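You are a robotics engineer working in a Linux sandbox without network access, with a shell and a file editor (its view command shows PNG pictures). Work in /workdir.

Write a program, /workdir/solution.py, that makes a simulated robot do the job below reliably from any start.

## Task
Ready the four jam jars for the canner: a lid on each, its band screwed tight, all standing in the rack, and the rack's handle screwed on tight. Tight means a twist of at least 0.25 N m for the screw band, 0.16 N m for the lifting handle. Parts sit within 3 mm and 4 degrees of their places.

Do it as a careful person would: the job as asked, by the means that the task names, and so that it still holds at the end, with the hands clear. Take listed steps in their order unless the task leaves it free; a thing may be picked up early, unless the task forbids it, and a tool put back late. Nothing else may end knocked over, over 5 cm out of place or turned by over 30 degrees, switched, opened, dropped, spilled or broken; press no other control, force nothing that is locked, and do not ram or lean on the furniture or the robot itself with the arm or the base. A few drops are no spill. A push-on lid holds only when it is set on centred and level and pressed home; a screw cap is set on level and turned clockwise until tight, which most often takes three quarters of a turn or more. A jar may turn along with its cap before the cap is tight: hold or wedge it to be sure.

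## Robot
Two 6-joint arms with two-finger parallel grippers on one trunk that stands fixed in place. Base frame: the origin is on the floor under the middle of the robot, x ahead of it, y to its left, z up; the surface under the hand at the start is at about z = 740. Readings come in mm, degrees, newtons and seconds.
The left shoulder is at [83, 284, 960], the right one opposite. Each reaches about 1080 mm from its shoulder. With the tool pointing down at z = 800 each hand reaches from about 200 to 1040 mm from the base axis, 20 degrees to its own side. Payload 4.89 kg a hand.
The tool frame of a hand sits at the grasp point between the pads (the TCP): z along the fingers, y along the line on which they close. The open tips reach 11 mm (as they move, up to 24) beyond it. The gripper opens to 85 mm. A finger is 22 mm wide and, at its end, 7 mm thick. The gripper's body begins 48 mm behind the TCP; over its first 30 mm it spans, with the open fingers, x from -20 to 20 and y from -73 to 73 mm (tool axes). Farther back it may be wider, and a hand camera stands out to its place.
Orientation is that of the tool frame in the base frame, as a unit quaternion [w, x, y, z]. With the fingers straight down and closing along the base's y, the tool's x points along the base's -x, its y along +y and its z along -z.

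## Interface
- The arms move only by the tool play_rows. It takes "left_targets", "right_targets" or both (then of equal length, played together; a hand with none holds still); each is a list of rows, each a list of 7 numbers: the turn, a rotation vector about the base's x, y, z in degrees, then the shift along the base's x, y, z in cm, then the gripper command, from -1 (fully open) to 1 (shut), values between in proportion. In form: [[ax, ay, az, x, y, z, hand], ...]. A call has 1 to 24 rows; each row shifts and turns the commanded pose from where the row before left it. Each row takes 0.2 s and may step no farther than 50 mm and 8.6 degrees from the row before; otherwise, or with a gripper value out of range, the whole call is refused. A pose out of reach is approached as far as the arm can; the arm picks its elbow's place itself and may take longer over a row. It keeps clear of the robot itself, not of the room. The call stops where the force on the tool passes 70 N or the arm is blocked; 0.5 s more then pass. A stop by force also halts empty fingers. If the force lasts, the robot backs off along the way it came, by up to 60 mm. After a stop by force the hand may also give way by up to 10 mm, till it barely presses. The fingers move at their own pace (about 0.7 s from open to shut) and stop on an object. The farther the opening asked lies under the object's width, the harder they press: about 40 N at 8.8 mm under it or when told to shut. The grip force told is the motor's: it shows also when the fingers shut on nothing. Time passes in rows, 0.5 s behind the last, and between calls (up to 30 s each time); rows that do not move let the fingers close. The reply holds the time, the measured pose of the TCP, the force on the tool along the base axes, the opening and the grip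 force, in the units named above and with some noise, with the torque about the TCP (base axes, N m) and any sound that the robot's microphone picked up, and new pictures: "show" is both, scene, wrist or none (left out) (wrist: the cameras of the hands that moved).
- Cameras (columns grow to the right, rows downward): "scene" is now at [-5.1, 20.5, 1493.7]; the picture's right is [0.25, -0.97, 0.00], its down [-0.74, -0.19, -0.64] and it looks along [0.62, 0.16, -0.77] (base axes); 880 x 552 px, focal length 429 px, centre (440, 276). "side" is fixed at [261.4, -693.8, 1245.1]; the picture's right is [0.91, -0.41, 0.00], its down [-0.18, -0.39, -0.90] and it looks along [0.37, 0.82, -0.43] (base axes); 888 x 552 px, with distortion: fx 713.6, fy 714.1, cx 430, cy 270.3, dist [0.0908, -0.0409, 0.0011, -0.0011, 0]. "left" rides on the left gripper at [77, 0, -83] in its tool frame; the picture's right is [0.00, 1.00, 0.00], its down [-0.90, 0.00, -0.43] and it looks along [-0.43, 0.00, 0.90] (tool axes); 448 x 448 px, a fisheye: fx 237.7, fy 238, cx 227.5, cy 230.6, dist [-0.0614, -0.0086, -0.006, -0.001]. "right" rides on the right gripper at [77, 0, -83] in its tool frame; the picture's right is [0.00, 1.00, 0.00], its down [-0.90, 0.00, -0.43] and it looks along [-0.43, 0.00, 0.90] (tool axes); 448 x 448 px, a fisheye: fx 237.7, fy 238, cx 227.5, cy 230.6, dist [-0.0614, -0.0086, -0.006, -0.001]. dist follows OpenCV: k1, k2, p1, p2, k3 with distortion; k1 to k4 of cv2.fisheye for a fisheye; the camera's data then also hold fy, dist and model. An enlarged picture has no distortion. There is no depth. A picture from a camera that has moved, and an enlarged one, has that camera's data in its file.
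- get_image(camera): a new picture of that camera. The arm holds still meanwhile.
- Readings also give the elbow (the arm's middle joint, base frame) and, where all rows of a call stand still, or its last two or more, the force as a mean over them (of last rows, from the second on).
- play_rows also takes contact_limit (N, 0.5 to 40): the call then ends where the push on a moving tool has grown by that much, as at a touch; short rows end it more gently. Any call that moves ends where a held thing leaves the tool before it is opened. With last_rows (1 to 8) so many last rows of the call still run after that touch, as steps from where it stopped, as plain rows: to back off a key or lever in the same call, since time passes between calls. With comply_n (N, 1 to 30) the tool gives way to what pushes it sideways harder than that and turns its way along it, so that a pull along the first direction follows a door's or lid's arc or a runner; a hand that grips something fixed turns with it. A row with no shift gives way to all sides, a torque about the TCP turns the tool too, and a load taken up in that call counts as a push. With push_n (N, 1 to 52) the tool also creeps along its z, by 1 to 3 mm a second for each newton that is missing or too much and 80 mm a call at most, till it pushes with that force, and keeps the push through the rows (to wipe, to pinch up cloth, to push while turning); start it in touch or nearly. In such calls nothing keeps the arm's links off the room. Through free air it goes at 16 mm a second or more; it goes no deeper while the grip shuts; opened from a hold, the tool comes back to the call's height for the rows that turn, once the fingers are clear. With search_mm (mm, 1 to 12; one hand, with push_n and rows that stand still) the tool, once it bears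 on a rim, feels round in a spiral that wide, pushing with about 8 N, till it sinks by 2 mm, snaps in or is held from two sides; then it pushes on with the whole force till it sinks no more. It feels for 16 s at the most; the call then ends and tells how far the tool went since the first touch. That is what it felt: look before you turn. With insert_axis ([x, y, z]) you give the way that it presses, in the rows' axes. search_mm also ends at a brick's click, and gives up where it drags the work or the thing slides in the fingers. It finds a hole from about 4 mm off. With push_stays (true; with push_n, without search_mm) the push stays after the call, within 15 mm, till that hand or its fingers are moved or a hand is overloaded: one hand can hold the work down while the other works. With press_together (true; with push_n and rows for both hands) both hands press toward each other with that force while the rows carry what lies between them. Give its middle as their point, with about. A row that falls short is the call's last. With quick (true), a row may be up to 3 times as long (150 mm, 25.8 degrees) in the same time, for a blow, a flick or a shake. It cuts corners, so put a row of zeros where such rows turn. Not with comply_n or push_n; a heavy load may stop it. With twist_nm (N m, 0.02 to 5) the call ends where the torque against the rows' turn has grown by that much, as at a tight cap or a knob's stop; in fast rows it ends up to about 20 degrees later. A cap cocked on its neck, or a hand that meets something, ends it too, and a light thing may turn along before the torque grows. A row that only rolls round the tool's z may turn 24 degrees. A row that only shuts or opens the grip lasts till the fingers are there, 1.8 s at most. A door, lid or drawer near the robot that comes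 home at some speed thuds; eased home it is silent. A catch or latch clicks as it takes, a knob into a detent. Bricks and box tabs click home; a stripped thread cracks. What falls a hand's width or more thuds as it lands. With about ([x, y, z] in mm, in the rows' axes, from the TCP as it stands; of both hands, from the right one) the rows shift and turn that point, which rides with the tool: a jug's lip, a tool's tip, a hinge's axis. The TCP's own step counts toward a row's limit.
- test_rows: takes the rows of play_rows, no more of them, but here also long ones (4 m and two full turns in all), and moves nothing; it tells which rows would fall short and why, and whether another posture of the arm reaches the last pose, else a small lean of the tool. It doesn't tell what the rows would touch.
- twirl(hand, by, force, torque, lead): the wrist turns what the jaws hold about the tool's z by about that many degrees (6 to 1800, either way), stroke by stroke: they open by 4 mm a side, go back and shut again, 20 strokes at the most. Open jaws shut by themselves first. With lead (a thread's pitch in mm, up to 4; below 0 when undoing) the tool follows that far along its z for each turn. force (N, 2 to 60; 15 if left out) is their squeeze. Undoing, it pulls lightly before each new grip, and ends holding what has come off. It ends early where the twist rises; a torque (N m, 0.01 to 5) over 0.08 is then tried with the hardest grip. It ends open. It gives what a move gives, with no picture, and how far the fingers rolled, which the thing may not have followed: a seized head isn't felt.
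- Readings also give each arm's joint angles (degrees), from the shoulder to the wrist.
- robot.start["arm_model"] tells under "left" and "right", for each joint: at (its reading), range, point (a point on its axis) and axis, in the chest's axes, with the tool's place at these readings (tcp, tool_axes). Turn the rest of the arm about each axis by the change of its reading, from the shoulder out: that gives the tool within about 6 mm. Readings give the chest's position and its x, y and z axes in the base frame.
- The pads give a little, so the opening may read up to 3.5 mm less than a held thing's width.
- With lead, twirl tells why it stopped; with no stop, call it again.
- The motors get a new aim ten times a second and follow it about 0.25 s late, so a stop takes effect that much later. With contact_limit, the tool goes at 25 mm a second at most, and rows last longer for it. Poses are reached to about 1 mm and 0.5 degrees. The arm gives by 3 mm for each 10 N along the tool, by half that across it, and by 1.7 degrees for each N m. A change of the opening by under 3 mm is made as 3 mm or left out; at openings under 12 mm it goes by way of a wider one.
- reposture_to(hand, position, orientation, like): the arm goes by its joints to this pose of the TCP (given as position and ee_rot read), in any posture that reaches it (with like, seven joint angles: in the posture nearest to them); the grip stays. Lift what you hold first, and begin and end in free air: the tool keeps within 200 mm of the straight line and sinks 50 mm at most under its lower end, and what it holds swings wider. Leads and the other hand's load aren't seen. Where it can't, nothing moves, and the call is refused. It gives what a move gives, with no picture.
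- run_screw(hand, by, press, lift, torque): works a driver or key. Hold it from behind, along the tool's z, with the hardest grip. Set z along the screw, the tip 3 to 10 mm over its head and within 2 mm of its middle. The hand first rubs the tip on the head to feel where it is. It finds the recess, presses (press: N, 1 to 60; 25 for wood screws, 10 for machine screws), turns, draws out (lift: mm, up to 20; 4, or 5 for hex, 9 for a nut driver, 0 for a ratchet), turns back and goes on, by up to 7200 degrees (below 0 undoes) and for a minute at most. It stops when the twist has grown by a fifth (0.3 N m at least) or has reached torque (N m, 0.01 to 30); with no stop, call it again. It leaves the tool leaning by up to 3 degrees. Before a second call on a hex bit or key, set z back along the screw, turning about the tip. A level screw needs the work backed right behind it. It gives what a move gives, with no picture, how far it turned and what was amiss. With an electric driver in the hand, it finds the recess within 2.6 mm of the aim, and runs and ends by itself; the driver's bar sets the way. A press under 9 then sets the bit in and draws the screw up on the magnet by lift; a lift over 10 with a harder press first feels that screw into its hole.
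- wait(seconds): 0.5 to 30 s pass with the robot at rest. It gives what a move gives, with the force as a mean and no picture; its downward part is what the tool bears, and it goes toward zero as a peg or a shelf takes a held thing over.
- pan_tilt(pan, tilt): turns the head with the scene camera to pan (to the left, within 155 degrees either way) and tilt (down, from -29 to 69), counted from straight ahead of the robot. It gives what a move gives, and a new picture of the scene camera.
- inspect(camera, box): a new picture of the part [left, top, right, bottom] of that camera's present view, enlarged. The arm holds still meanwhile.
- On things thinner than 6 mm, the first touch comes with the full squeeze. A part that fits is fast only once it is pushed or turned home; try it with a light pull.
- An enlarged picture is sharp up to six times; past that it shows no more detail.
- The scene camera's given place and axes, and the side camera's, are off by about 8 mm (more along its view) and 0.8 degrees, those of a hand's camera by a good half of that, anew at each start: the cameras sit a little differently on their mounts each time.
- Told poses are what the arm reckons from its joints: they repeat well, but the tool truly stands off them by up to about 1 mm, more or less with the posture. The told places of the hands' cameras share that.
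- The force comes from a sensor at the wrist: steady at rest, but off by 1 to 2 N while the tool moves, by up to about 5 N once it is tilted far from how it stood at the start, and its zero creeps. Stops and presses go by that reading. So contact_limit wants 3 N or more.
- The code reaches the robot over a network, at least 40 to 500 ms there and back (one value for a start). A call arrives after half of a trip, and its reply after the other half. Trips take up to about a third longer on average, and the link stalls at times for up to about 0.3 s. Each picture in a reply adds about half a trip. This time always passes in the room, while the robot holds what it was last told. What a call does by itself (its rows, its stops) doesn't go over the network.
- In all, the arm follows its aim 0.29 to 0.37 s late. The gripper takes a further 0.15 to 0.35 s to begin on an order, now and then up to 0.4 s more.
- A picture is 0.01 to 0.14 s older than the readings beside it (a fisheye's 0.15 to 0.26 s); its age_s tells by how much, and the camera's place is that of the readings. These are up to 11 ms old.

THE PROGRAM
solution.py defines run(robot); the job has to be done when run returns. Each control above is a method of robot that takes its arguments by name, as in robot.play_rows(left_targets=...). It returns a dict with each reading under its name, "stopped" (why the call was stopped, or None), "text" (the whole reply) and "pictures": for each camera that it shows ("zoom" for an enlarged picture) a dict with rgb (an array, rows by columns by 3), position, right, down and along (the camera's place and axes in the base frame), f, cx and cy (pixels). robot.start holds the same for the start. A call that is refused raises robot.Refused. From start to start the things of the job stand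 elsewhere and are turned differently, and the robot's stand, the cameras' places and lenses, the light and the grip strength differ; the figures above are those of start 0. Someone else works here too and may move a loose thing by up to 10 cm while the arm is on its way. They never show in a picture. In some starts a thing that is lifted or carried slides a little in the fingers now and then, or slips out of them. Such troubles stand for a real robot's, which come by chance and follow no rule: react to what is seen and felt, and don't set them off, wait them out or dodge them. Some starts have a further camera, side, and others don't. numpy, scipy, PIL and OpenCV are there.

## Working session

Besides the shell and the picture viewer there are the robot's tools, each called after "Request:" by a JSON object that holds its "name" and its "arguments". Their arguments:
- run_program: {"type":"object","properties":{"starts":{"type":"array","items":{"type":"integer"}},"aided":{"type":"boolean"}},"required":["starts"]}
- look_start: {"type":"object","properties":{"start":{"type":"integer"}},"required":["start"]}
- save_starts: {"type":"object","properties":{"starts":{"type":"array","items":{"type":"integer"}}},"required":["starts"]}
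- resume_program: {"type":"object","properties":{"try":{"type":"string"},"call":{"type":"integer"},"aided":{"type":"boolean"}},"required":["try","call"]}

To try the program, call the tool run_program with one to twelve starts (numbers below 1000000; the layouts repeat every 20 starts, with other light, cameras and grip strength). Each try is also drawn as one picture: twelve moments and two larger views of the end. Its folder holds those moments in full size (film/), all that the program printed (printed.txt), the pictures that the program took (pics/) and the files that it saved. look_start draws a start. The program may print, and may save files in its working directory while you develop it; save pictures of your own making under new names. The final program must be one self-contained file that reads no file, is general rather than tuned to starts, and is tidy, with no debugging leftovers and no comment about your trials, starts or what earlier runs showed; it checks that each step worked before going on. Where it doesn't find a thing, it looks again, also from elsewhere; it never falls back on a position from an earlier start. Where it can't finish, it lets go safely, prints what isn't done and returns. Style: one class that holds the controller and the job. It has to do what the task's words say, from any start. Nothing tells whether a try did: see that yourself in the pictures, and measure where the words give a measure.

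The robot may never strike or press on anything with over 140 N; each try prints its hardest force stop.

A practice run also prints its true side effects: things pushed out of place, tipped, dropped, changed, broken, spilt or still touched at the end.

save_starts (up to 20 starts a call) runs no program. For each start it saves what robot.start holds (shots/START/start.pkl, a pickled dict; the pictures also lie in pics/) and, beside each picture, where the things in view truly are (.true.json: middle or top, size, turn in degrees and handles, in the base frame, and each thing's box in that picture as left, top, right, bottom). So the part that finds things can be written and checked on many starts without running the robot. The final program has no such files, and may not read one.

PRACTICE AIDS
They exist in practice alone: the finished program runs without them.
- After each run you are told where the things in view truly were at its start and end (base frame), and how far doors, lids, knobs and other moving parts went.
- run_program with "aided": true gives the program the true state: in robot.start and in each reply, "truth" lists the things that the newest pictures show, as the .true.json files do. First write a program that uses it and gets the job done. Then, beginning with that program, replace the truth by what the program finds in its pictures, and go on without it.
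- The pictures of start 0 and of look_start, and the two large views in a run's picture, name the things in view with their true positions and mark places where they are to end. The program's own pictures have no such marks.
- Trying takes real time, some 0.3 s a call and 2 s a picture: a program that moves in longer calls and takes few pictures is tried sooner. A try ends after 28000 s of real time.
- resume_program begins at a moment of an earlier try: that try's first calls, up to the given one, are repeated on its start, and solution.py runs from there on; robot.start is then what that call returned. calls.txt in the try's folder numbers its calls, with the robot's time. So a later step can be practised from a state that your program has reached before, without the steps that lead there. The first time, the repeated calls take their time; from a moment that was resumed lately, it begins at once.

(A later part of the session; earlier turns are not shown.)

View /workdir/tmp/a.png

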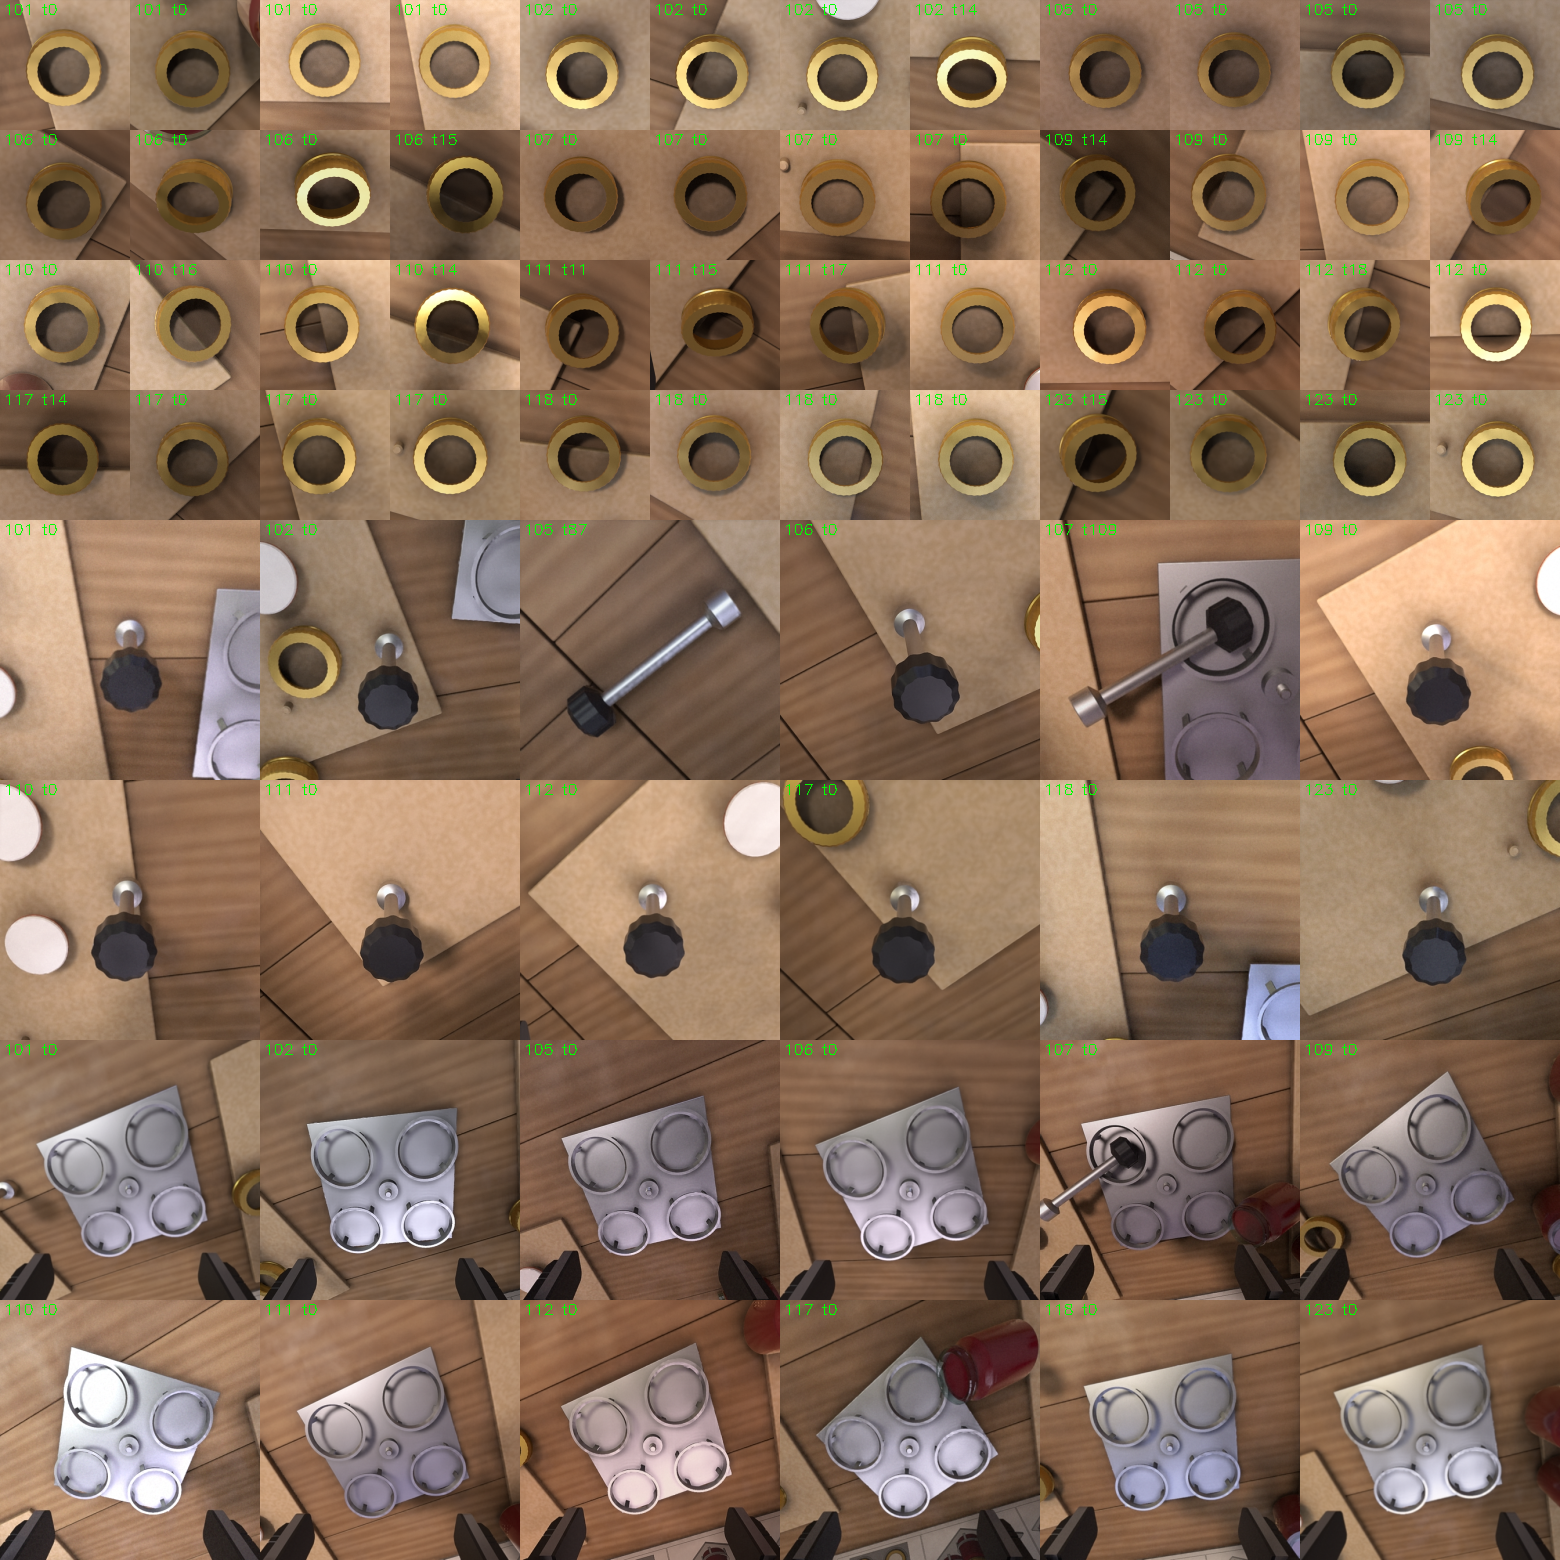

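```bash
cd /workdir && ls && ls dev runs
```

```text
dev
pics
runs
shots
solution.py
start0
tmp
dev:
base.py
e1.py
e2.py
e3.py
e4.py
e5.py
e6.py
e7.py
e8.py
mont.py
o.py
v.py
v2.py

runs:
002_start0
003_start0
004_start0
005_start0
006_start0
006_start5
006_start6
006_start7
007_start0
008_start0
009_start0
010_start101
010_start102
010_start105
010_start106
010_start107
010_start109
010_start110
010_start111
010_start112
010_start117
010_start118
010_start123
```

```bash
cd /workdir && cat dev/base.py && cat solution.py | tail -90 && cat dev/o.py
```

```text
import numpy as np, cv2, json
np.set_printoptions(suppress=True,precision=2)
from scipy.spatial.transform import Rotation as Rot
DOWN=np.diag([-1.,1,-1])
def rz(a): return Rot.from_euler('z',a,degrees=True).as_matrix()
def down(yaw): return rz(yaw)@DOWN
class B:
    def __init__(s,robot):
        s.r=robot; s.st=dict(robot.start); s.g={'left':-1,'right':-1}
        for h in s.g:
            if s.st[h+'_grasp_force']>5: s.g[h]=1
        s.cmd={h:s.pose(h) for h in s.g}
    def pose(s,h):
        q=s.st[h+'_ee_rot']; return np.array(s.st[h+'_position']),Rot.from_quat([q[1],q[2],q[3],q[0]]).as_matrix()
    def call(s,name,**k):
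        r=getattr(s.r,name)(**k); s.st.update(r); s.last=r; return r
    def show(s,h,tag=''):
        r=s.st; p,R=s.pose(h)
        yaw=np.degrees(np.arctan2(-R[1,0],-R[0,0]))
        extra=[l for l in s.last['text'].split('\n') if not l.startswith(('left_','right_','clock','chest','head'))]
        print(tag,h,'t',r['clock'],'p',p,'yaw %.1f tilt %.1f'%(yaw,np.degrees(np.arccos(min(1,-R[2,2])))),'F',r[h+'_wrist_force'],'M',r[h+'_moment'],'w',r[h+'_grip_width'],'gf',r[h+'_grasp_force'],[e[:150] for e in extra if 'joints allow' not in e])
    def rows(s,h,rows,**k):
        r=s.call('play_rows',**{h+'_targets':[[float(v) for v in r] for r in rows]},**k)
        p,R=s.cmd[h]
        for w in rows: p=p+10*np.array(w[3:6]); R=Rot.from_rotvec(w[:3],degrees=True).as_matrix()@R
        s.cmd[h]=s.pose(h) if (r['stopped'] or 'push_n' in k or 'comply_n' in k) else (p,R)
        return r
    def move(s,h,p=None,R=None,step=40,turn=8,**k):
        p0,R0=s.cmd[h]
        p=p0 if p is None else np.array(p,float); R=R0 if R is None else R
        rv=Rot.from_matrix(R@R0.T).as_rotvec(degrees=True); d=p-p0
        n=int(max(1,np.ceil(np.linalg.norm(d)/step),np.ceil(np.linalg.norm(rv)/turn)))
        rows=[[*(rv/n),*(d/n/10),s.g[h]]]*n
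        for i in range(0,n,24):
            r=s.rows(h,rows[i:i+24],**k)
            if r['stopped']: break
        return r
    def grip(s,h,w):
        s.g[h]=float(np.clip(1-2*w/85,-1,1))
        return s.rows(h,[[0,0,0,0,0,0,s.g[h]]])
    def truth(s,names=None,near=None):
        r=s.call('get_image',camera='scene')
        T=r['truth']
        for t in T:
            if near is None or np.linalg.norm(np.array(t['centre'][:2])-near[:2])<130:
                print('      ',*[v for k,v in t.items() if k not in('size',)])
        return T
    def zoom(s,cam,X,rad):
        p=s.st.get('_cam_'+cam) or s.call('get_image',camera=cam)['pictures'][cam]
        if cam in('side','scene'): s.st['_cam_'+cam]=p
        d=np.array(X)-p['position']; v=np.array([d@p['right'],d@p['down'],d@p['along']])
        if p.get('model')=='fisheye':
            u=cv2.fisheye.projectPoints(v.reshape(1,1,3),np.zeros(3),np.zeros(3),np.array([[p['f'],0,p['cx']],[0,p['fy'],p['cy']],[0,0,1]]),np.array(p['dist']))[0].ravel()
        else: u=np.array([p['cx'],p['cy']])+p['f']*v[:2]/v[2]
        k=rad*p['f']/np.linalg.norm(d); H,W=p['rgb'].shape[:2]
        return s.call('inspect',camera=cam,box=[int(max(0,u[0]-k)),int(max(0,u[1]-k)),int(min(W,u[0]+k)),int(min(H,u[1]+k))])
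DOWN=np.diag([-1.,1,-1])
def rz(a): return Rot.from_euler('z',a,degrees=True).as_matrix()
def down(yaw): return rz(yaw)@DOWN
class B:
    def __init__(s,robot):
        s.r=robot; s.st=dict(robot.start); s.g={'left':-1,'right':-1}
        for h in s.g:
            if s.st[h+'_grasp_force']>5: s.g[h]=1
        s.cmd={h:s.pose(h) for h in s.g}
    def pose(s,h):
        q=s.st[h+'_ee_rot']; return np.array(s.st[h+'_position']),Rot.from_quat([q[1],q[2],q[3],q[0]]).as_matrix()
    def call(s,name,**k):
        r=getattr(s.r,name)(**k); s.st.update(r); s.last=r; return r
    def show(s,h,tag=''):
        r=s.st; p,R=s.pose(h)
        yaw=np.degrees(np.arctan2(-R[1,0],-R[0,0]))
        extra=[l for l in s.last['text'].split('\n') if not l.startswith(('left_','right_','clock','chest','head'))]
        print(tag,h,'t',r['clock'],'p',p,'yaw %.1f tilt %.1f'%(yaw,np.degrees(np.arccos(min(1,-R[2,2])))),'F',r[h+'_wrist_force'],'M',r[h+'_moment'],'w',r[h+'_grip_width'],'gf',r[h+'_grasp_force'],[e[:150] for e in extra if 'joints allow' not in e])
    def rows(s,h,rows,**k):
        r=s.call('play_rows',**{h+'_targets':[[float(v) for v in r] for r in rows]},**k)
        p,R=s.cmd[h]
        for w in rows: p=p+10*np.array(w[3:6]); R=Rot.from_rotvec(w[:3],degrees=True).as_matrix()@R
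        s.cmd[h]=s.pose(h) if (r['stopped'] or 'push_n' in k or 'comply_n' in k) else (p,R)
        return r
    def move(s,h,p=None,R=None,step=40,turn=8,**k):
        p0,R0=s.cmd[h]
        p=p0 if p is None else np.array(p,float); R=R0 if R is None else R
        rv=Rot.from_matrix(R@R0.T).as_rotvec(degrees=True); d=p-p0
        n=int(max(1,np.ceil(np.linalg.norm(d)/step),np.ceil(np.linalg.norm(rv)/turn)))
        rows=[[*(rv/n),*(d/n/10),s.g[h]]]*n
        for i in range(0,n,24):
            r=s.rows(h,rows[i:i+24],**k)
            if r['stopped']: break
        return r
    def grip(s,h,w):
        s.g[h]=float(np.clip(1-2*w/85,-1,1))
        return s.rows(h,[[0,0,0,0,0,0,s.g[h]]])
    def truth(s,names=None,near=None):
        r=s.call('get_image',camera='scene')
        T=r['truth']
        for t in T:
            if near is None or np.linalg.norm(np.array(t['centre'][:2])-near[:2])<130:
                print('      ',*[v for k,v in t.items() if k not in('size',)])
        return T
    def zoom(s,cam,X,rad):
        p=s.st.get('_cam_'+cam) or s.call('get_image',camera=cam)['pictures'][cam]
        if cam in('side','scene'): s.st['_cam_'+cam]=p
        d=np.array(X)-p['position']; v=np.array([d@p['right'],d@p['down'],d@p['along']])
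        if p.get('model')=='fisheye':
            u=cv2.fisheye.projectPoints(v.reshape(1,1,3),np.zeros(3),np.zeros(3),np.array([[p['f'],0,p['cx']],[0,p['fy'],p['cy']],[0,0,1]]),np.array(p['dist']))[0].ravel()
        else: u=np.array([p['cx'],p['cy']])+p['f']*v[:2]/v[2]
        k=rad*p['f']/np.linalg.norm(d); H,W=p['rgb'].shape[:2]
        return s.call('inspect',camera=cam,box=[int(max(0,u[0]-k)),int(max(0,u[1]-k)),int(min(W,u[0]+k)),int(min(H,u[1]+k))])
def both(b,tl,tr,**k):
    D={}
    for h,t in (('left',tl),('right',tr)):
        p0,R0=b.cmd[h]; D[h]=(np.array(t[0],float)-p0,Rot.from_matrix(t[1]@R0.T).as_rotvec(degrees=True))
    n=int(max(1,*[max(np.ceil(np.linalg.norm(d)/45),np.ceil(np.linalg.norm(r)/8.4)) for d,r in D.values()]))
    rows={h+'_targets':[[*map(float,D[h][1]/n),*map(float,D[h][0]/n/10),-1.]]*n+[[0,0,0,0,0,0,-1.]]*2 for h in D}
    r=b.call('play_rows',**rows,**k)
    b.cmd={'left':(np.array(tl[0],float),tl[1]),'right':(np.array(tr[0],float),tr[1])}
    return r
def run(robot):
    import pickle
    b=B(robot); log=[]; rng=np.random.default_rng(1)
    def rec(tag,r):
        log.append((tag,{k:v for k,v in r.items()}))
        if r['stopped']: print(tag,r['stopped'][:80])
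    def tl(yaw,t): return rz(yaw)@Rot.from_euler('y',t,degrees=True).as_matrix()@DOWN
    for x,yl,yr,z,yaw,t in [(520,430,-170,1030,0,0),(520,430,-170,1030,-110,0),(760,470,-130,1080,-110,0),(760,470,-130,1080,0,0),(760,470,-130,1080,110,0),(600,330,-260,1000,110,0),(520,430,-170,1030,110,0)]:
        r=both(b,([x,yl,z],tl(yaw,t)),([x,yr,z],tl(yaw,t)),show='wrist'); rec('survey',r)
    both(b,([450,450,1030],down(0)),([450,-350,1030],down(0)))
    T={}
    for t,r in log:
        for x in r['truth']: T[x['name'],tuple(x['centre'])]=x
    T=list(T.values()); lids=sorted([t for t in T if t['name']=='jar lid'],key=lambda t:-t['centre'][1]+t['centre'][0])
    base={'left':np.array([60,420.]),'right':np.array([60,-420.])}
    def look(h,t,z,yaw,rad,tag):
        c=np.array(t['centre']); d=c[:2]-base[h]; n=np.linalg.norm(d); p=base[h]+d*min(1,860/n)
        hd=np.degrees(np.arctan2(d[1],d[0]))+(9 if h=='left' else -9)
        b.move(h,[*p,z],down(hd+yaw),step=48)
        r=b.rows(h,[[0,0,0,0,0,0,-1]],show='wrist'); r['thing']=t; r['hand']=h; b.st['_cam_'+h]=r['pictures'][h]
        r['pictures']['zoom']=b.zoom(h,c,rad)['pictures']['zoom']; rec(tag,r)
    for h in base:
        for t in T:
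            rad={'jam jar':62,'screw band':48,'lifting handle':75,'canning rack':120}.get(t['name'])
            if rad and (t['centre'][1]>60)==(h=='left'): look(h,t,960 if 'handle' in t['name'] else 915,rng.uniform(-35,35),rad,'look')
        for yaw in (-110,0,110): look(h,lids[0],900,yaw,45,'calib')
        b.move(h,[450,450 if h=='left' else -350,1030],down(0))
    pickle.dump(log,open('log.pkl','wb'))
import pickle,sys,cv2,numpy as np
def proj(p,X):
    M=np.array([p['right'],p['down'],p['along']]); v=(X-p['position'])@M.T
    if p.get('model')=='fisheye':
        r=np.hypot(v[...,0],v[...,1])+1e-9; th=np.arctan2(r,v[...,2]); k=p['dist']; t2=th*th
        d=th*(1+t2*(k[0]+t2*(k[1]+t2*(k[2]+t2*k[3]))))/r; d[th>1.1]=1e3
        return np.stack([p['cx']+p['f']*d*v[...,0],p['cy']+p['fy']*d*v[...,1]],-1)
    return np.stack([p['cx']+p['f']*v[...,0]/v[...,2],p['cy']+p['f']*v[...,1]/v[...,2]],-1)
out=[]
for d in sys.argv[1:]:
    log=pickle.load(open(d+'/log.pkl','rb'))
    xs=np.arange(1350,50,-2.);ys=np.arange(1000,-700,-2.)
    X=np.stack([*np.meshgrid(xs,ys,indexing='ij'),np.full((len(xs),len(ys)),740.)],-1)
    st=[]
    for t,r in log:
        if t!='survey': continue
        for h in('left','right'):
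            p=r['pictures'][h]; u=proj(p,X).astype(np.float32)
            im=cv2.remap(p['rgb'],u[...,0],u[...,1],cv2.INTER_LINEAR).astype(float)
            bad=(np.hypot(u[...,0]-p['cx'],u[...,1]-p['cy'])>220)|(u[...,1]>275)
            im[bad]=np.nan; st.append(im)
    m=np.nan_to_num(np.nanmedian(st,0)).astype(np.uint8)[:,:,::-1].copy()
    for x in range(100,1400,100): cv2.line(m,(0,(1350-x)//2),(10,(1350-x)//2),(0,255,0)); cv2.putText(m,str(x),(12,(1350-x)//2+4),0,.4,(0,255,0))
    for y in range(-600,1000,100): cv2.line(m,((1000-y)//2,0),((1000-y)//2,10),(0,255,0)); cv2.putText(m,str(y),((1000-y)//2-10,22),0,.4,(0,255,0))
    out.append(m)
cv2.imwrite('tmp/a.png',np.hstack(out))
```

```bash
cd /workdir && cat dev/e5.py && cat dev/e6.py && cat dev/e7.py && cat dev/mont.py && cat dev/v2.py && ls runs/010_start101 && ls runs/010_start101/pics | head -50
```

```text
def side(az,elev):
    z=np.array([np.cos(np.radians(az))*np.cos(np.radians(elev)),np.sin(np.radians(az))*np.cos(np.radians(elev)),-np.sin(np.radians(elev))])
    y=np.cross(z,[0,0,1.]); y/=np.linalg.norm(y); y=y
    x=np.cross(y,z)
    if x[2]<0: x,y=-x,-y
    return np.stack([x,y,z],1)
def run(robot):
    b=B(robot); L='left'; R='right'; S=np.array([330.,0])
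    def tr():
        T=b.call('get_image',camera='scene')['truth']
        print('      ',[(t['name'][-4:],t['centre'],t['yaw'],t.get('tilt')) for t in T if np.linalg.norm(np.array(t['centre'][:2])-S)<70])
    b.move(R,[450,-300,1000],down(0))
    b.move(L,[491,266,900],down(0))
    b.move(L,[491,266,808]); b.grip(L,0)
    b.move(L,[491,266,850]); b.move(L,[*S,850]); b.move(L,[*S,806]); b.move(L,[*S,790],contact_limit=8); b.show(L,'set')
    b.grip(L,85); b.move(L,[*S,900]); b.move(L,[400,380,950])
    b.move(R,[532,-135,850],down(45)); b.grip(R,65); b.move(R,[532,-135,787]); b.grip(R,42); b.show(R,'lid')
    b.move(R,[532,-135,870]); b.move(R,[*S,870]); b.move(R,[*S,853]); b.move(R,[*S,835],contact_limit=5); b.show(R,'lid down'); tr()
    b.grip(R,65); b.move(R,[*S,900]); b.grip(R,75)
    b.move(R,[706,-185,900],down(0)); b.move(R,[706,-185,771]); b.grip(R,0); b.move(R,[706,-185,880])
    b.move(R,[*S,880],down(90)); b.move(R,[*S,850],down(170)); b.move(R,[*S,825],contact_limit=8); b.show(R,'band down'); tr()
    for i in range(2):
        r=b.rows(R,[[0,0,-15,0,0,0,1]]*18,push_n=10,twist_nm=0.15); b.show(R,'turn'); tr()
        z=b.pose(R)[0][2]
        b.grip(R,66); b.show(R,'open')
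        b.move(R,[*S,z]); b.rows(R,[[0,0,22.5,0,0,0,b.g[R]]]*12); b.grip(R,0)
    r=b.rows(R,[[0,0,-8,0,0,0,1]]*15,push_n=10,twist_nm=0.15); b.show(R,'turn'); tr()
    z=b.pose(R)[0][2]
    b.grip(R,70); b.move(R,[*S,z+0],down(95)); b.show(R,'ready')
    H=side(-100,20); P=np.array([*S,778])-8*H[:,2]
    b.move(L,[380,250,950],down(-100)); b.show(L,'pre')
    b.move(L,P-80*H[:,2]+[0,0,60],H); b.show(L,'pre'); print(b.st['left_joint angles'])
    b.move(L,P-80*H[:,2]); b.move(L,P,step=15); b.show(L,'at'); print(b.st['left_joint angles'])
    b.grip(L,0); b.show(L,'hold'); b.grip(R,0); b.show(R,'grip')
    b.zoom('scene',[*S,830],200)
def side(az,elev):
    z=np.array([np.cos(np.radians(az))*np.cos(np.radians(elev)),np.sin(np.radians(az))*np.cos(np.radians(elev)),-np.sin(np.radians(elev))])
    y=np.cross(z,[0,0,1.]); y/=np.linalg.norm(y); y=y
    x=np.cross(y,z)
    if x[2]<0: x,y=-x,-y
    return np.stack([x,y,z],1)
def run(robot):
    b=B(robot); L='left'; R='right'; S=np.array([330.,0])
    def tr():
        T=b.call('get_image',camera='scene')['truth']
        print('      ',[(t['name'][-4:],t['centre'],t['yaw'],t.get('tilt')) for t in T if np.linalg.norm(np.array(t['centre'][:2])-S)<70])
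    b.g[R]=1-2*70/85; S=np.array([328.7,0.])
    b.move(R,[*S,833]); b.show(R,'up')
    H=side(-100,20); P=np.array([*S,778])-8*H[:,2]
    b.move(L,[380,250,950],down(80)); b.show(L,'pre')
    b.move(L,P-80*H[:,2]+[0,0,60],H); b.show(L,'pre'); print(b.st['left_joint angles'])
    b.move(L,P-80*H[:,2]); b.move(L,P,step=15); b.show(L,'at'); print(b.st['left_joint angles'])
    b.grip(L,0); b.show(L,'hold'); b.grip(R,0); b.show(R,'grip')
    b.zoom('scene',[*S,830],200)
    b.zoom('left',[*S,800],60)
    tr()
    for i in range(22):
        r=b.rows(R,[[0,0,-1,0,0,0,1]]*3); print(i,'yaw %.1f'%np.degrees(np.arctan2(-b.pose(R)[1][1,0],-b.pose(R)[1][0,0])),r['right_moment'][2],r['left_moment'][2],r['right_wrist_force'],r['stopped'],[l for l in r['text'].split('\n') if 'sound' in l or 'hear' in l or 'crack' in l])
        if r['stopped']: break
        if i%4==3: tr()
def run(robot):
    b=B(robot); L='left'; R='right'; S=np.array([683.,73])
    def tr():
        T=b.call('get_image',camera='scene')['truth']
        print('      ',[(t['name'][-4:],t['centre'],t['yaw'],t.get('tilt')) for t in T if np.linalg.norm(np.array(t['centre'][:2])-S)<70])
    b.move(L,[450,400,1000],down(0))
    # gripper shape, seen along x and y of the tool by the side camera
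    P=np.array([480,-220,1000.]); d=P+[0,0,70]-robot.start['pictures']['side']['position']; az=np.degrees(np.arctan2(d[1],d[0]))
    el=np.degrees(np.arctan2(-d[2],np.hypot(d[0],d[1])))
    T=Rot.from_rotvec(el*np.array([-np.sin(np.radians(az)),np.cos(np.radians(az)),0]),degrees=True).as_matrix()
    for k,(yaw,w) in enumerate(((az,85),(az,45),(az-90,45))):
        b.move(R,P,T@down(yaw)); b.grip(R,w); b.show(R,'shape'); print(b.st['right_ee_rot']); b.zoom('side',P-80*(T@down(yaw))[:,2],125)
    b.grip(R,60)
    b.move(R,[686,-305,960],down(0)); b.zoom(R,[686,-305,830],70)
    b.move(R,[686,-305,876]); b.grip(R,0); b.show(R,'grip')
    b.move(R,[686,-305,925]); b.move(R,[*S,925],down(90)); b.move(R,[*S,915],down(170)); b.zoom(R,[*S,830],70); b.zoom('side',[*S,780],40); tr()
    b.move(R,[*S,875],contact_limit=6); b.show(R,'down'); tr()
    for j in range(6):
        for i in range(3):
            r=b.rows(R,[[0,0,-10,0,0,0,1]]*9,push_n=8,twist_nm=0.1); b.show(R,'turn'); tr()
            if r['stopped']: break
        if r['stopped']: break
        p=b.pose(R)[0]
        b.grip(R,45); b.rows(R,[[0,0,22.5,0,0,.025,b.g[R]]]*12); b.show(R,'back'); b.grip(R,0); b.show(R,'grip')
    for i in range(8):
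        r=b.rows(R,[[0,0,-1,0,0,0,1]]*3,push_n=15); b.show(R,'tight')
        if i%2: tr()
    b.zoom('side',[*S,780],40)
import sys,cv2,numpy as np,glob
# usage: mont.py rundir cols height idx...
d=sys.argv[1]; cols=int(sys.argv[2]); H=int(sys.argv[3]); ims=[]
for i in sys.argv[4:]:
    f=glob.glob(f'{d}/pics/{int(i):03d}_*.png')[0] if i.isdigit() else (i if '/' in i else f'{d}/{i}')
    im=cv2.imread(f); h,w=im.shape[:2]
    if w>h*1.3 and 'zoom' in f: im=im[:,(w-h)//2:(w+h)//2]; h,w=im.shape[:2]
    im=cv2.resize(im,(int(w*H/h),H),interpolation=cv2.INTER_AREA if H<h else cv2.INTER_CUBIC)
    cv2.putText(im,i[-14:],(4,16),0,.55,(0,255,255),1); ims.append(im)
W=max(i.shape[1] for i in ims)
ims=[np.pad(i,((0,0),(0,W-i.shape[1]),(0,0))) for i in ims]
while len(ims)%cols: ims.append(np.zeros_like(ims[0]))
cv2.imwrite('tmp/a.png',np.vstack([np.hstack(ims[i:i+cols]) for i in range(0,len(ims),cols)]))
import pickle,sys,cv2,numpy as np,glob
ims=[]
for d in sorted(glob.glob('runs/010_*')):
    log=pickle.load(open(d+'/log.pkl','rb'))
    for t,r in log:
        if t=='look' and r['thing']['name']==sys.argv[1]:
            im=cv2.resize(r['pictures']['zoom']['rgb'][:,:,::-1],(int(sys.argv[2]),)*2,interpolation=cv2.INTER_AREA)
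            cv2.putText(im,'%s t%d'%(d[-3:],r['thing']['tilt']),(3,14),0,.5,(0,255,0),1); ims.append(im)
n=int(sys.argv[3])
while len(ims)%n: ims.append(0*ims[0])
cv2.imwrite('tmp/a.png',np.vstack([np.hstack(ims[i:i+n]) for i in range(0,len(ims),n)]))
calls.txt
film
film.png
log.pkl
pics
printed.txt
solution.py
000_left.json
000_left.png
000_right.json
000_right.png
000_scene.json
000_scene.png
000_side.json
000_side.png
001_left.json
001_left.png
001_right.json
001_right.png
002_left.json
002_left.png
002_right.json
002_right.png
004_left.json
004_left.png
004_right.json
004_right.png
005_left.json
005_left.png
005_right.json
005_right.png
007_left.json
007_left.png
007_right.json
007_right.png
008_left.json
008_left.png
008_right.json
008_right.png
010_left.json
010_left.png
010_right.json
010_right.png
014_left.json
014_left.png
015_zoom.json
015_zoom.png
018_left.json
018_left.png
019_zoom.json
019_zoom.png
021_left.json
021_left.png
023_zoom.json
023_zoom.png
025_left.json
025_left.png
```

View /workdir/start0/pics/000_scene.png

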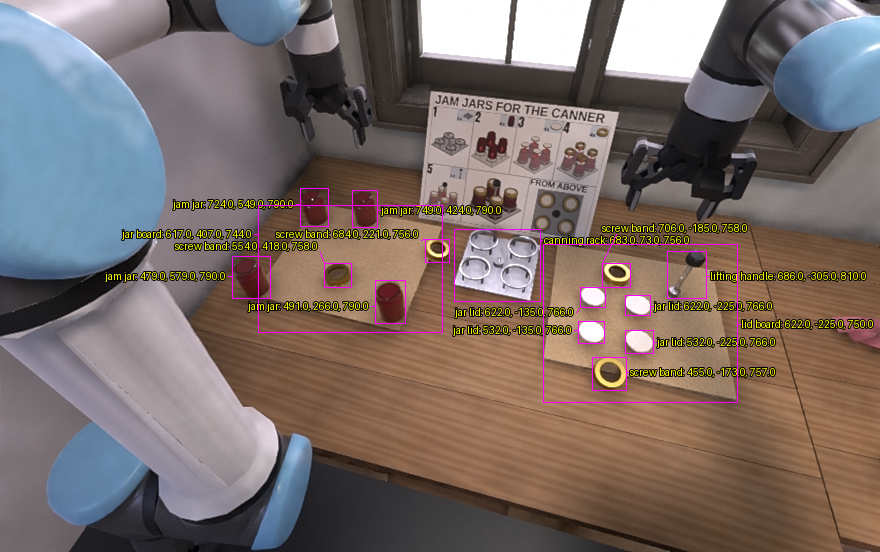

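```bash
cd /workdir && cat > dev/v3.py <<'E'
import pickle,sys,cv2,numpy as np
log=pickle.load(open(f'runs/010_start{sys.argv[1]}/log.pkl','rb'))
ims=[r['pictures'][h]['rgb'][:320,:,::-1] for h in('left','right') for t,r in log if t=='survey']
while len(ims)%4: ims.append(0*ims[0])
cv2.imwrite('tmp/a.png',np.vstack([np.hstack(ims[i:i+4]) for i in range(0,len(ims),4)]))
E
python dev/v3.py 107; python - <<'E'
import json,glob
for s in range(20):
    T={}
    for f in glob.glob(f'/workdir/shots/{s}/**/*.true.json',recursive=True):
        d=json.load(open(f))
        L=d if isinstance(d,list) else d.get('things',d)
        for t in L: T[t['name'],tuple(t['centre'])]=t
    print(s,'; '.join('%s %d,%d,%d%s'%(k[0].split()[-1][:4] if 'board' not in k[0] else k[0][0]+'B',*k[1],(' t%d'%t['tilt'] if t.get('tilt',0)>2 else '')+(' y%d'%t['yaw'] if 'board' in k[0] or 'rack' in k[0] else '')) for k,t in sorted(T.items()) if k[0]!='jar lid' and 'napkin' not in k[0] and 'cloth' not in k[0]))
E
```

```text
0 rack 683,73,756 y179; jar 479,579,790; jar 491,266,790; jar 724,549,790; jar 749,424,790; jB 617,407,744 y-91; lB 622,-225,750 y-90; hand 686,-305,810; band 455,-173,757 t16; band 554,418,758; band 684,221,756 t13; band 706,-185,758
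1 rack 550,107,756 y87; jar 439,435,786 t13; jar 622,441,790; jar 630,542,790; jar 718,292,790; jB 622,405,744 y-90; lB 544,-243,750 y-83; hand 493,-40,801; band 593,-376,758; band 619,253,758; band 656,-170,758; band 707,530,758
2 rack 598,112,756 y-15; jar 473,576,788 t33; jar 529,429,790; jar 693,558,790; jar 768,554,790; jB 662,448,744 y-93; lB 620,-210,750 y-78; hand 668,-44,810; band 614,353,758; band 670,-113,758; band 698,283,758; band 785,-164,756 t14
3 rack 569,178,756 y90; jar 570,326,790; jar 655,335,790; jar 788,577,790; jar 825,411,790; jB 693,497,744 y-86; lB 711,-125,750 y-87; hand 819,-138,810; band 572,482,758; band 584,-234,758; band 686,678,756 t15; band 799,-26,758
4 rack 752,135,756 y37; jar 641,515,790; jar 663,426,790; jar 781,428,790; jar 897,346,790; jB 772,455,744 y-90; lB 766,-193,750 y-89; hand 807,-325,810; band 597,-133,756 t15; band 608,303,756 t14; band 613,-292,758; band 802,640,756 t14
5 rack 561,129,756 y85; jar 491,552,768 t90; jar 787,215,768 t90; jar 838,454,790; jar 838,556,790; jB 722,455,744 y-90; lB 722,-175,750 y-90; hand 668,-419,754 t87; band 574,-254,758; band 633,399,758; band 704,528,758; band 842,-130,758
6 rack 812,249,756 y17; jar 761,410,790; jar 796,501,790; jar 826,613,790; jar 909,571,790; lB 872,-75,750 y-90; hand 925,-221,810; band 703,-7,756 t15; band 743,716,758; band 982,-120,758; band 990,639,758
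7 rack 737,125,756 y-94; jar 590,359,786 t14; jar 792,234,784 t55; jar 802,391,790; jar 878,308,790; jB 772,455,744 y-90; lB 761,-178,750 y-88; hand 703,44,782 t109; band 647,-347,758; band 682,486,758; band 768,573,758; band 880,-82,758
8 rack 563,139,756 y-176; jar 551,550,790; jar 618,438,790; jar 630,353,790; jar 669,616,790; jB 672,455,744 y-90; lB 672,-175,750 y-90; hand 675,-276,810; band 504,-112,756 t16; band 504,281,754 t10; band 538,-256,758; band 798,369,758
9 rack 549,187,756 y-72; jar 474,564,790; jar 478,365,790; jar 622,336,786 t15; jar 689,480,790; jB 610,528,744 y-87; lB 572,-158,750 y-85; hand 486,-268,810; band 451,682,756 t14; band 583,27,756 t14; band 624,-280,758; band 730,369,758
10 rack 441,125,756 y-43; jar 572,315,790; jar 676,387,790; jar 726,558,790; jar 730,203,768 t90; jB 619,442,744 y-90; lB 622,-225,750 y-90; hand 593,-60,810; band 450,-241,756 t14; band 453,554,757 t16; band 514,-396,758; band 648,569,758
11 rack 570,98,756 y91; jar 393,239,768 t90; jar 540,416,790; jar 655,418,790; jar 746,235,790; jB 622,405,744 y-90; lB 600,-234,750 y-93; hand 686,-356,810; band 461,-404,757 t17; band 465,579,755 t11; band 556,-303,758; band 676,587,756 t15
12 rack 624,82,756 y-88; jar 440,547,786 t14; jar 548,239,790; jar 555,426,790; jar 587,639,768 t90; jB 622,405,744 y-90; lB 601,-264,750 y-85; hand 515,-366,810; band 559,-91,758 t18; band 698,564,758; band 728,368,758; band 753,-309,758
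13 rack 697,143,756 y-75; jar 523,273,790; jar 649,423,790; jar 742,328,790; jar 789,438,790; jB 645,460,744 y-83; lB 637,-167,750 y-87; hand 514,-241,810; band 551,-356,756 t14; band 635,-306,758; band 646,331,758; band 702,566,758
14 rack 670,70,756 y-107; jar 441,445,786 t15; jar 504,311,790; jar 723,465,790; jar 740,249,790; jB 622,405,744 y-90; lB 622,-225,750 y-90; hand 732,-146,810; band 470,522,758; band 498,-394,758; band 632,465,758; band 643,-374,758
15 rack 552,188,756 y-45; jar 592,451,790; jar 593,363,790; jar 594,638,790; jar 718,547,790; jB 673,509,744 y-90; lB 710,-136,750 y-87; hand 842,-106,810; band 561,-296,756 t15; band 712,651,758; band 771,-299,758; band 805,459,758
16 rack 567,80,756 y-65; jar 481,389,790; jar 566,437,790; jar 658,385,790; jar 691,263,790; jB 589,416,744 y-91; lB 565,-243,750 y-93; hand 515,-336,810; band 507,590,758; band 536,-410,758; band 635,-380,758; band 680,537,758
17 rack 654,76,756 y-162; jar 497,570,790; jar 590,403,790; jar 594,177,781 t64; jar 753,445,790; jB 622,405,744 y-90; lB 559,-236,750 y-89; hand 631,-378,810; band 451,403,756 t14; band 545,-379,758; band 625,551,758; band 650,-145,758
18 rack 693,152,756 y-92; jar 674,375,790; jar 674,519,790; jar 835,301,786 t14; jar 842,572,790; jB 717,493,744 y-89; lB 638,-209,750 y-85; hand 550,6,801; band 559,451,758; band 626,-334,758; band 704,-46,758; band 813,450,758
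19 rack 699,146,756 y55; jar 561,377,790; jar 719,321,790; jar 741,412,790; jar 800,506,790; jB 704,472,744 y-87; lB 722,-175,750 y-90; hand 615,-17,810; band 550,-168,756 t14; band 553,562,758; band 689,619,758; band 833,-113,758
```

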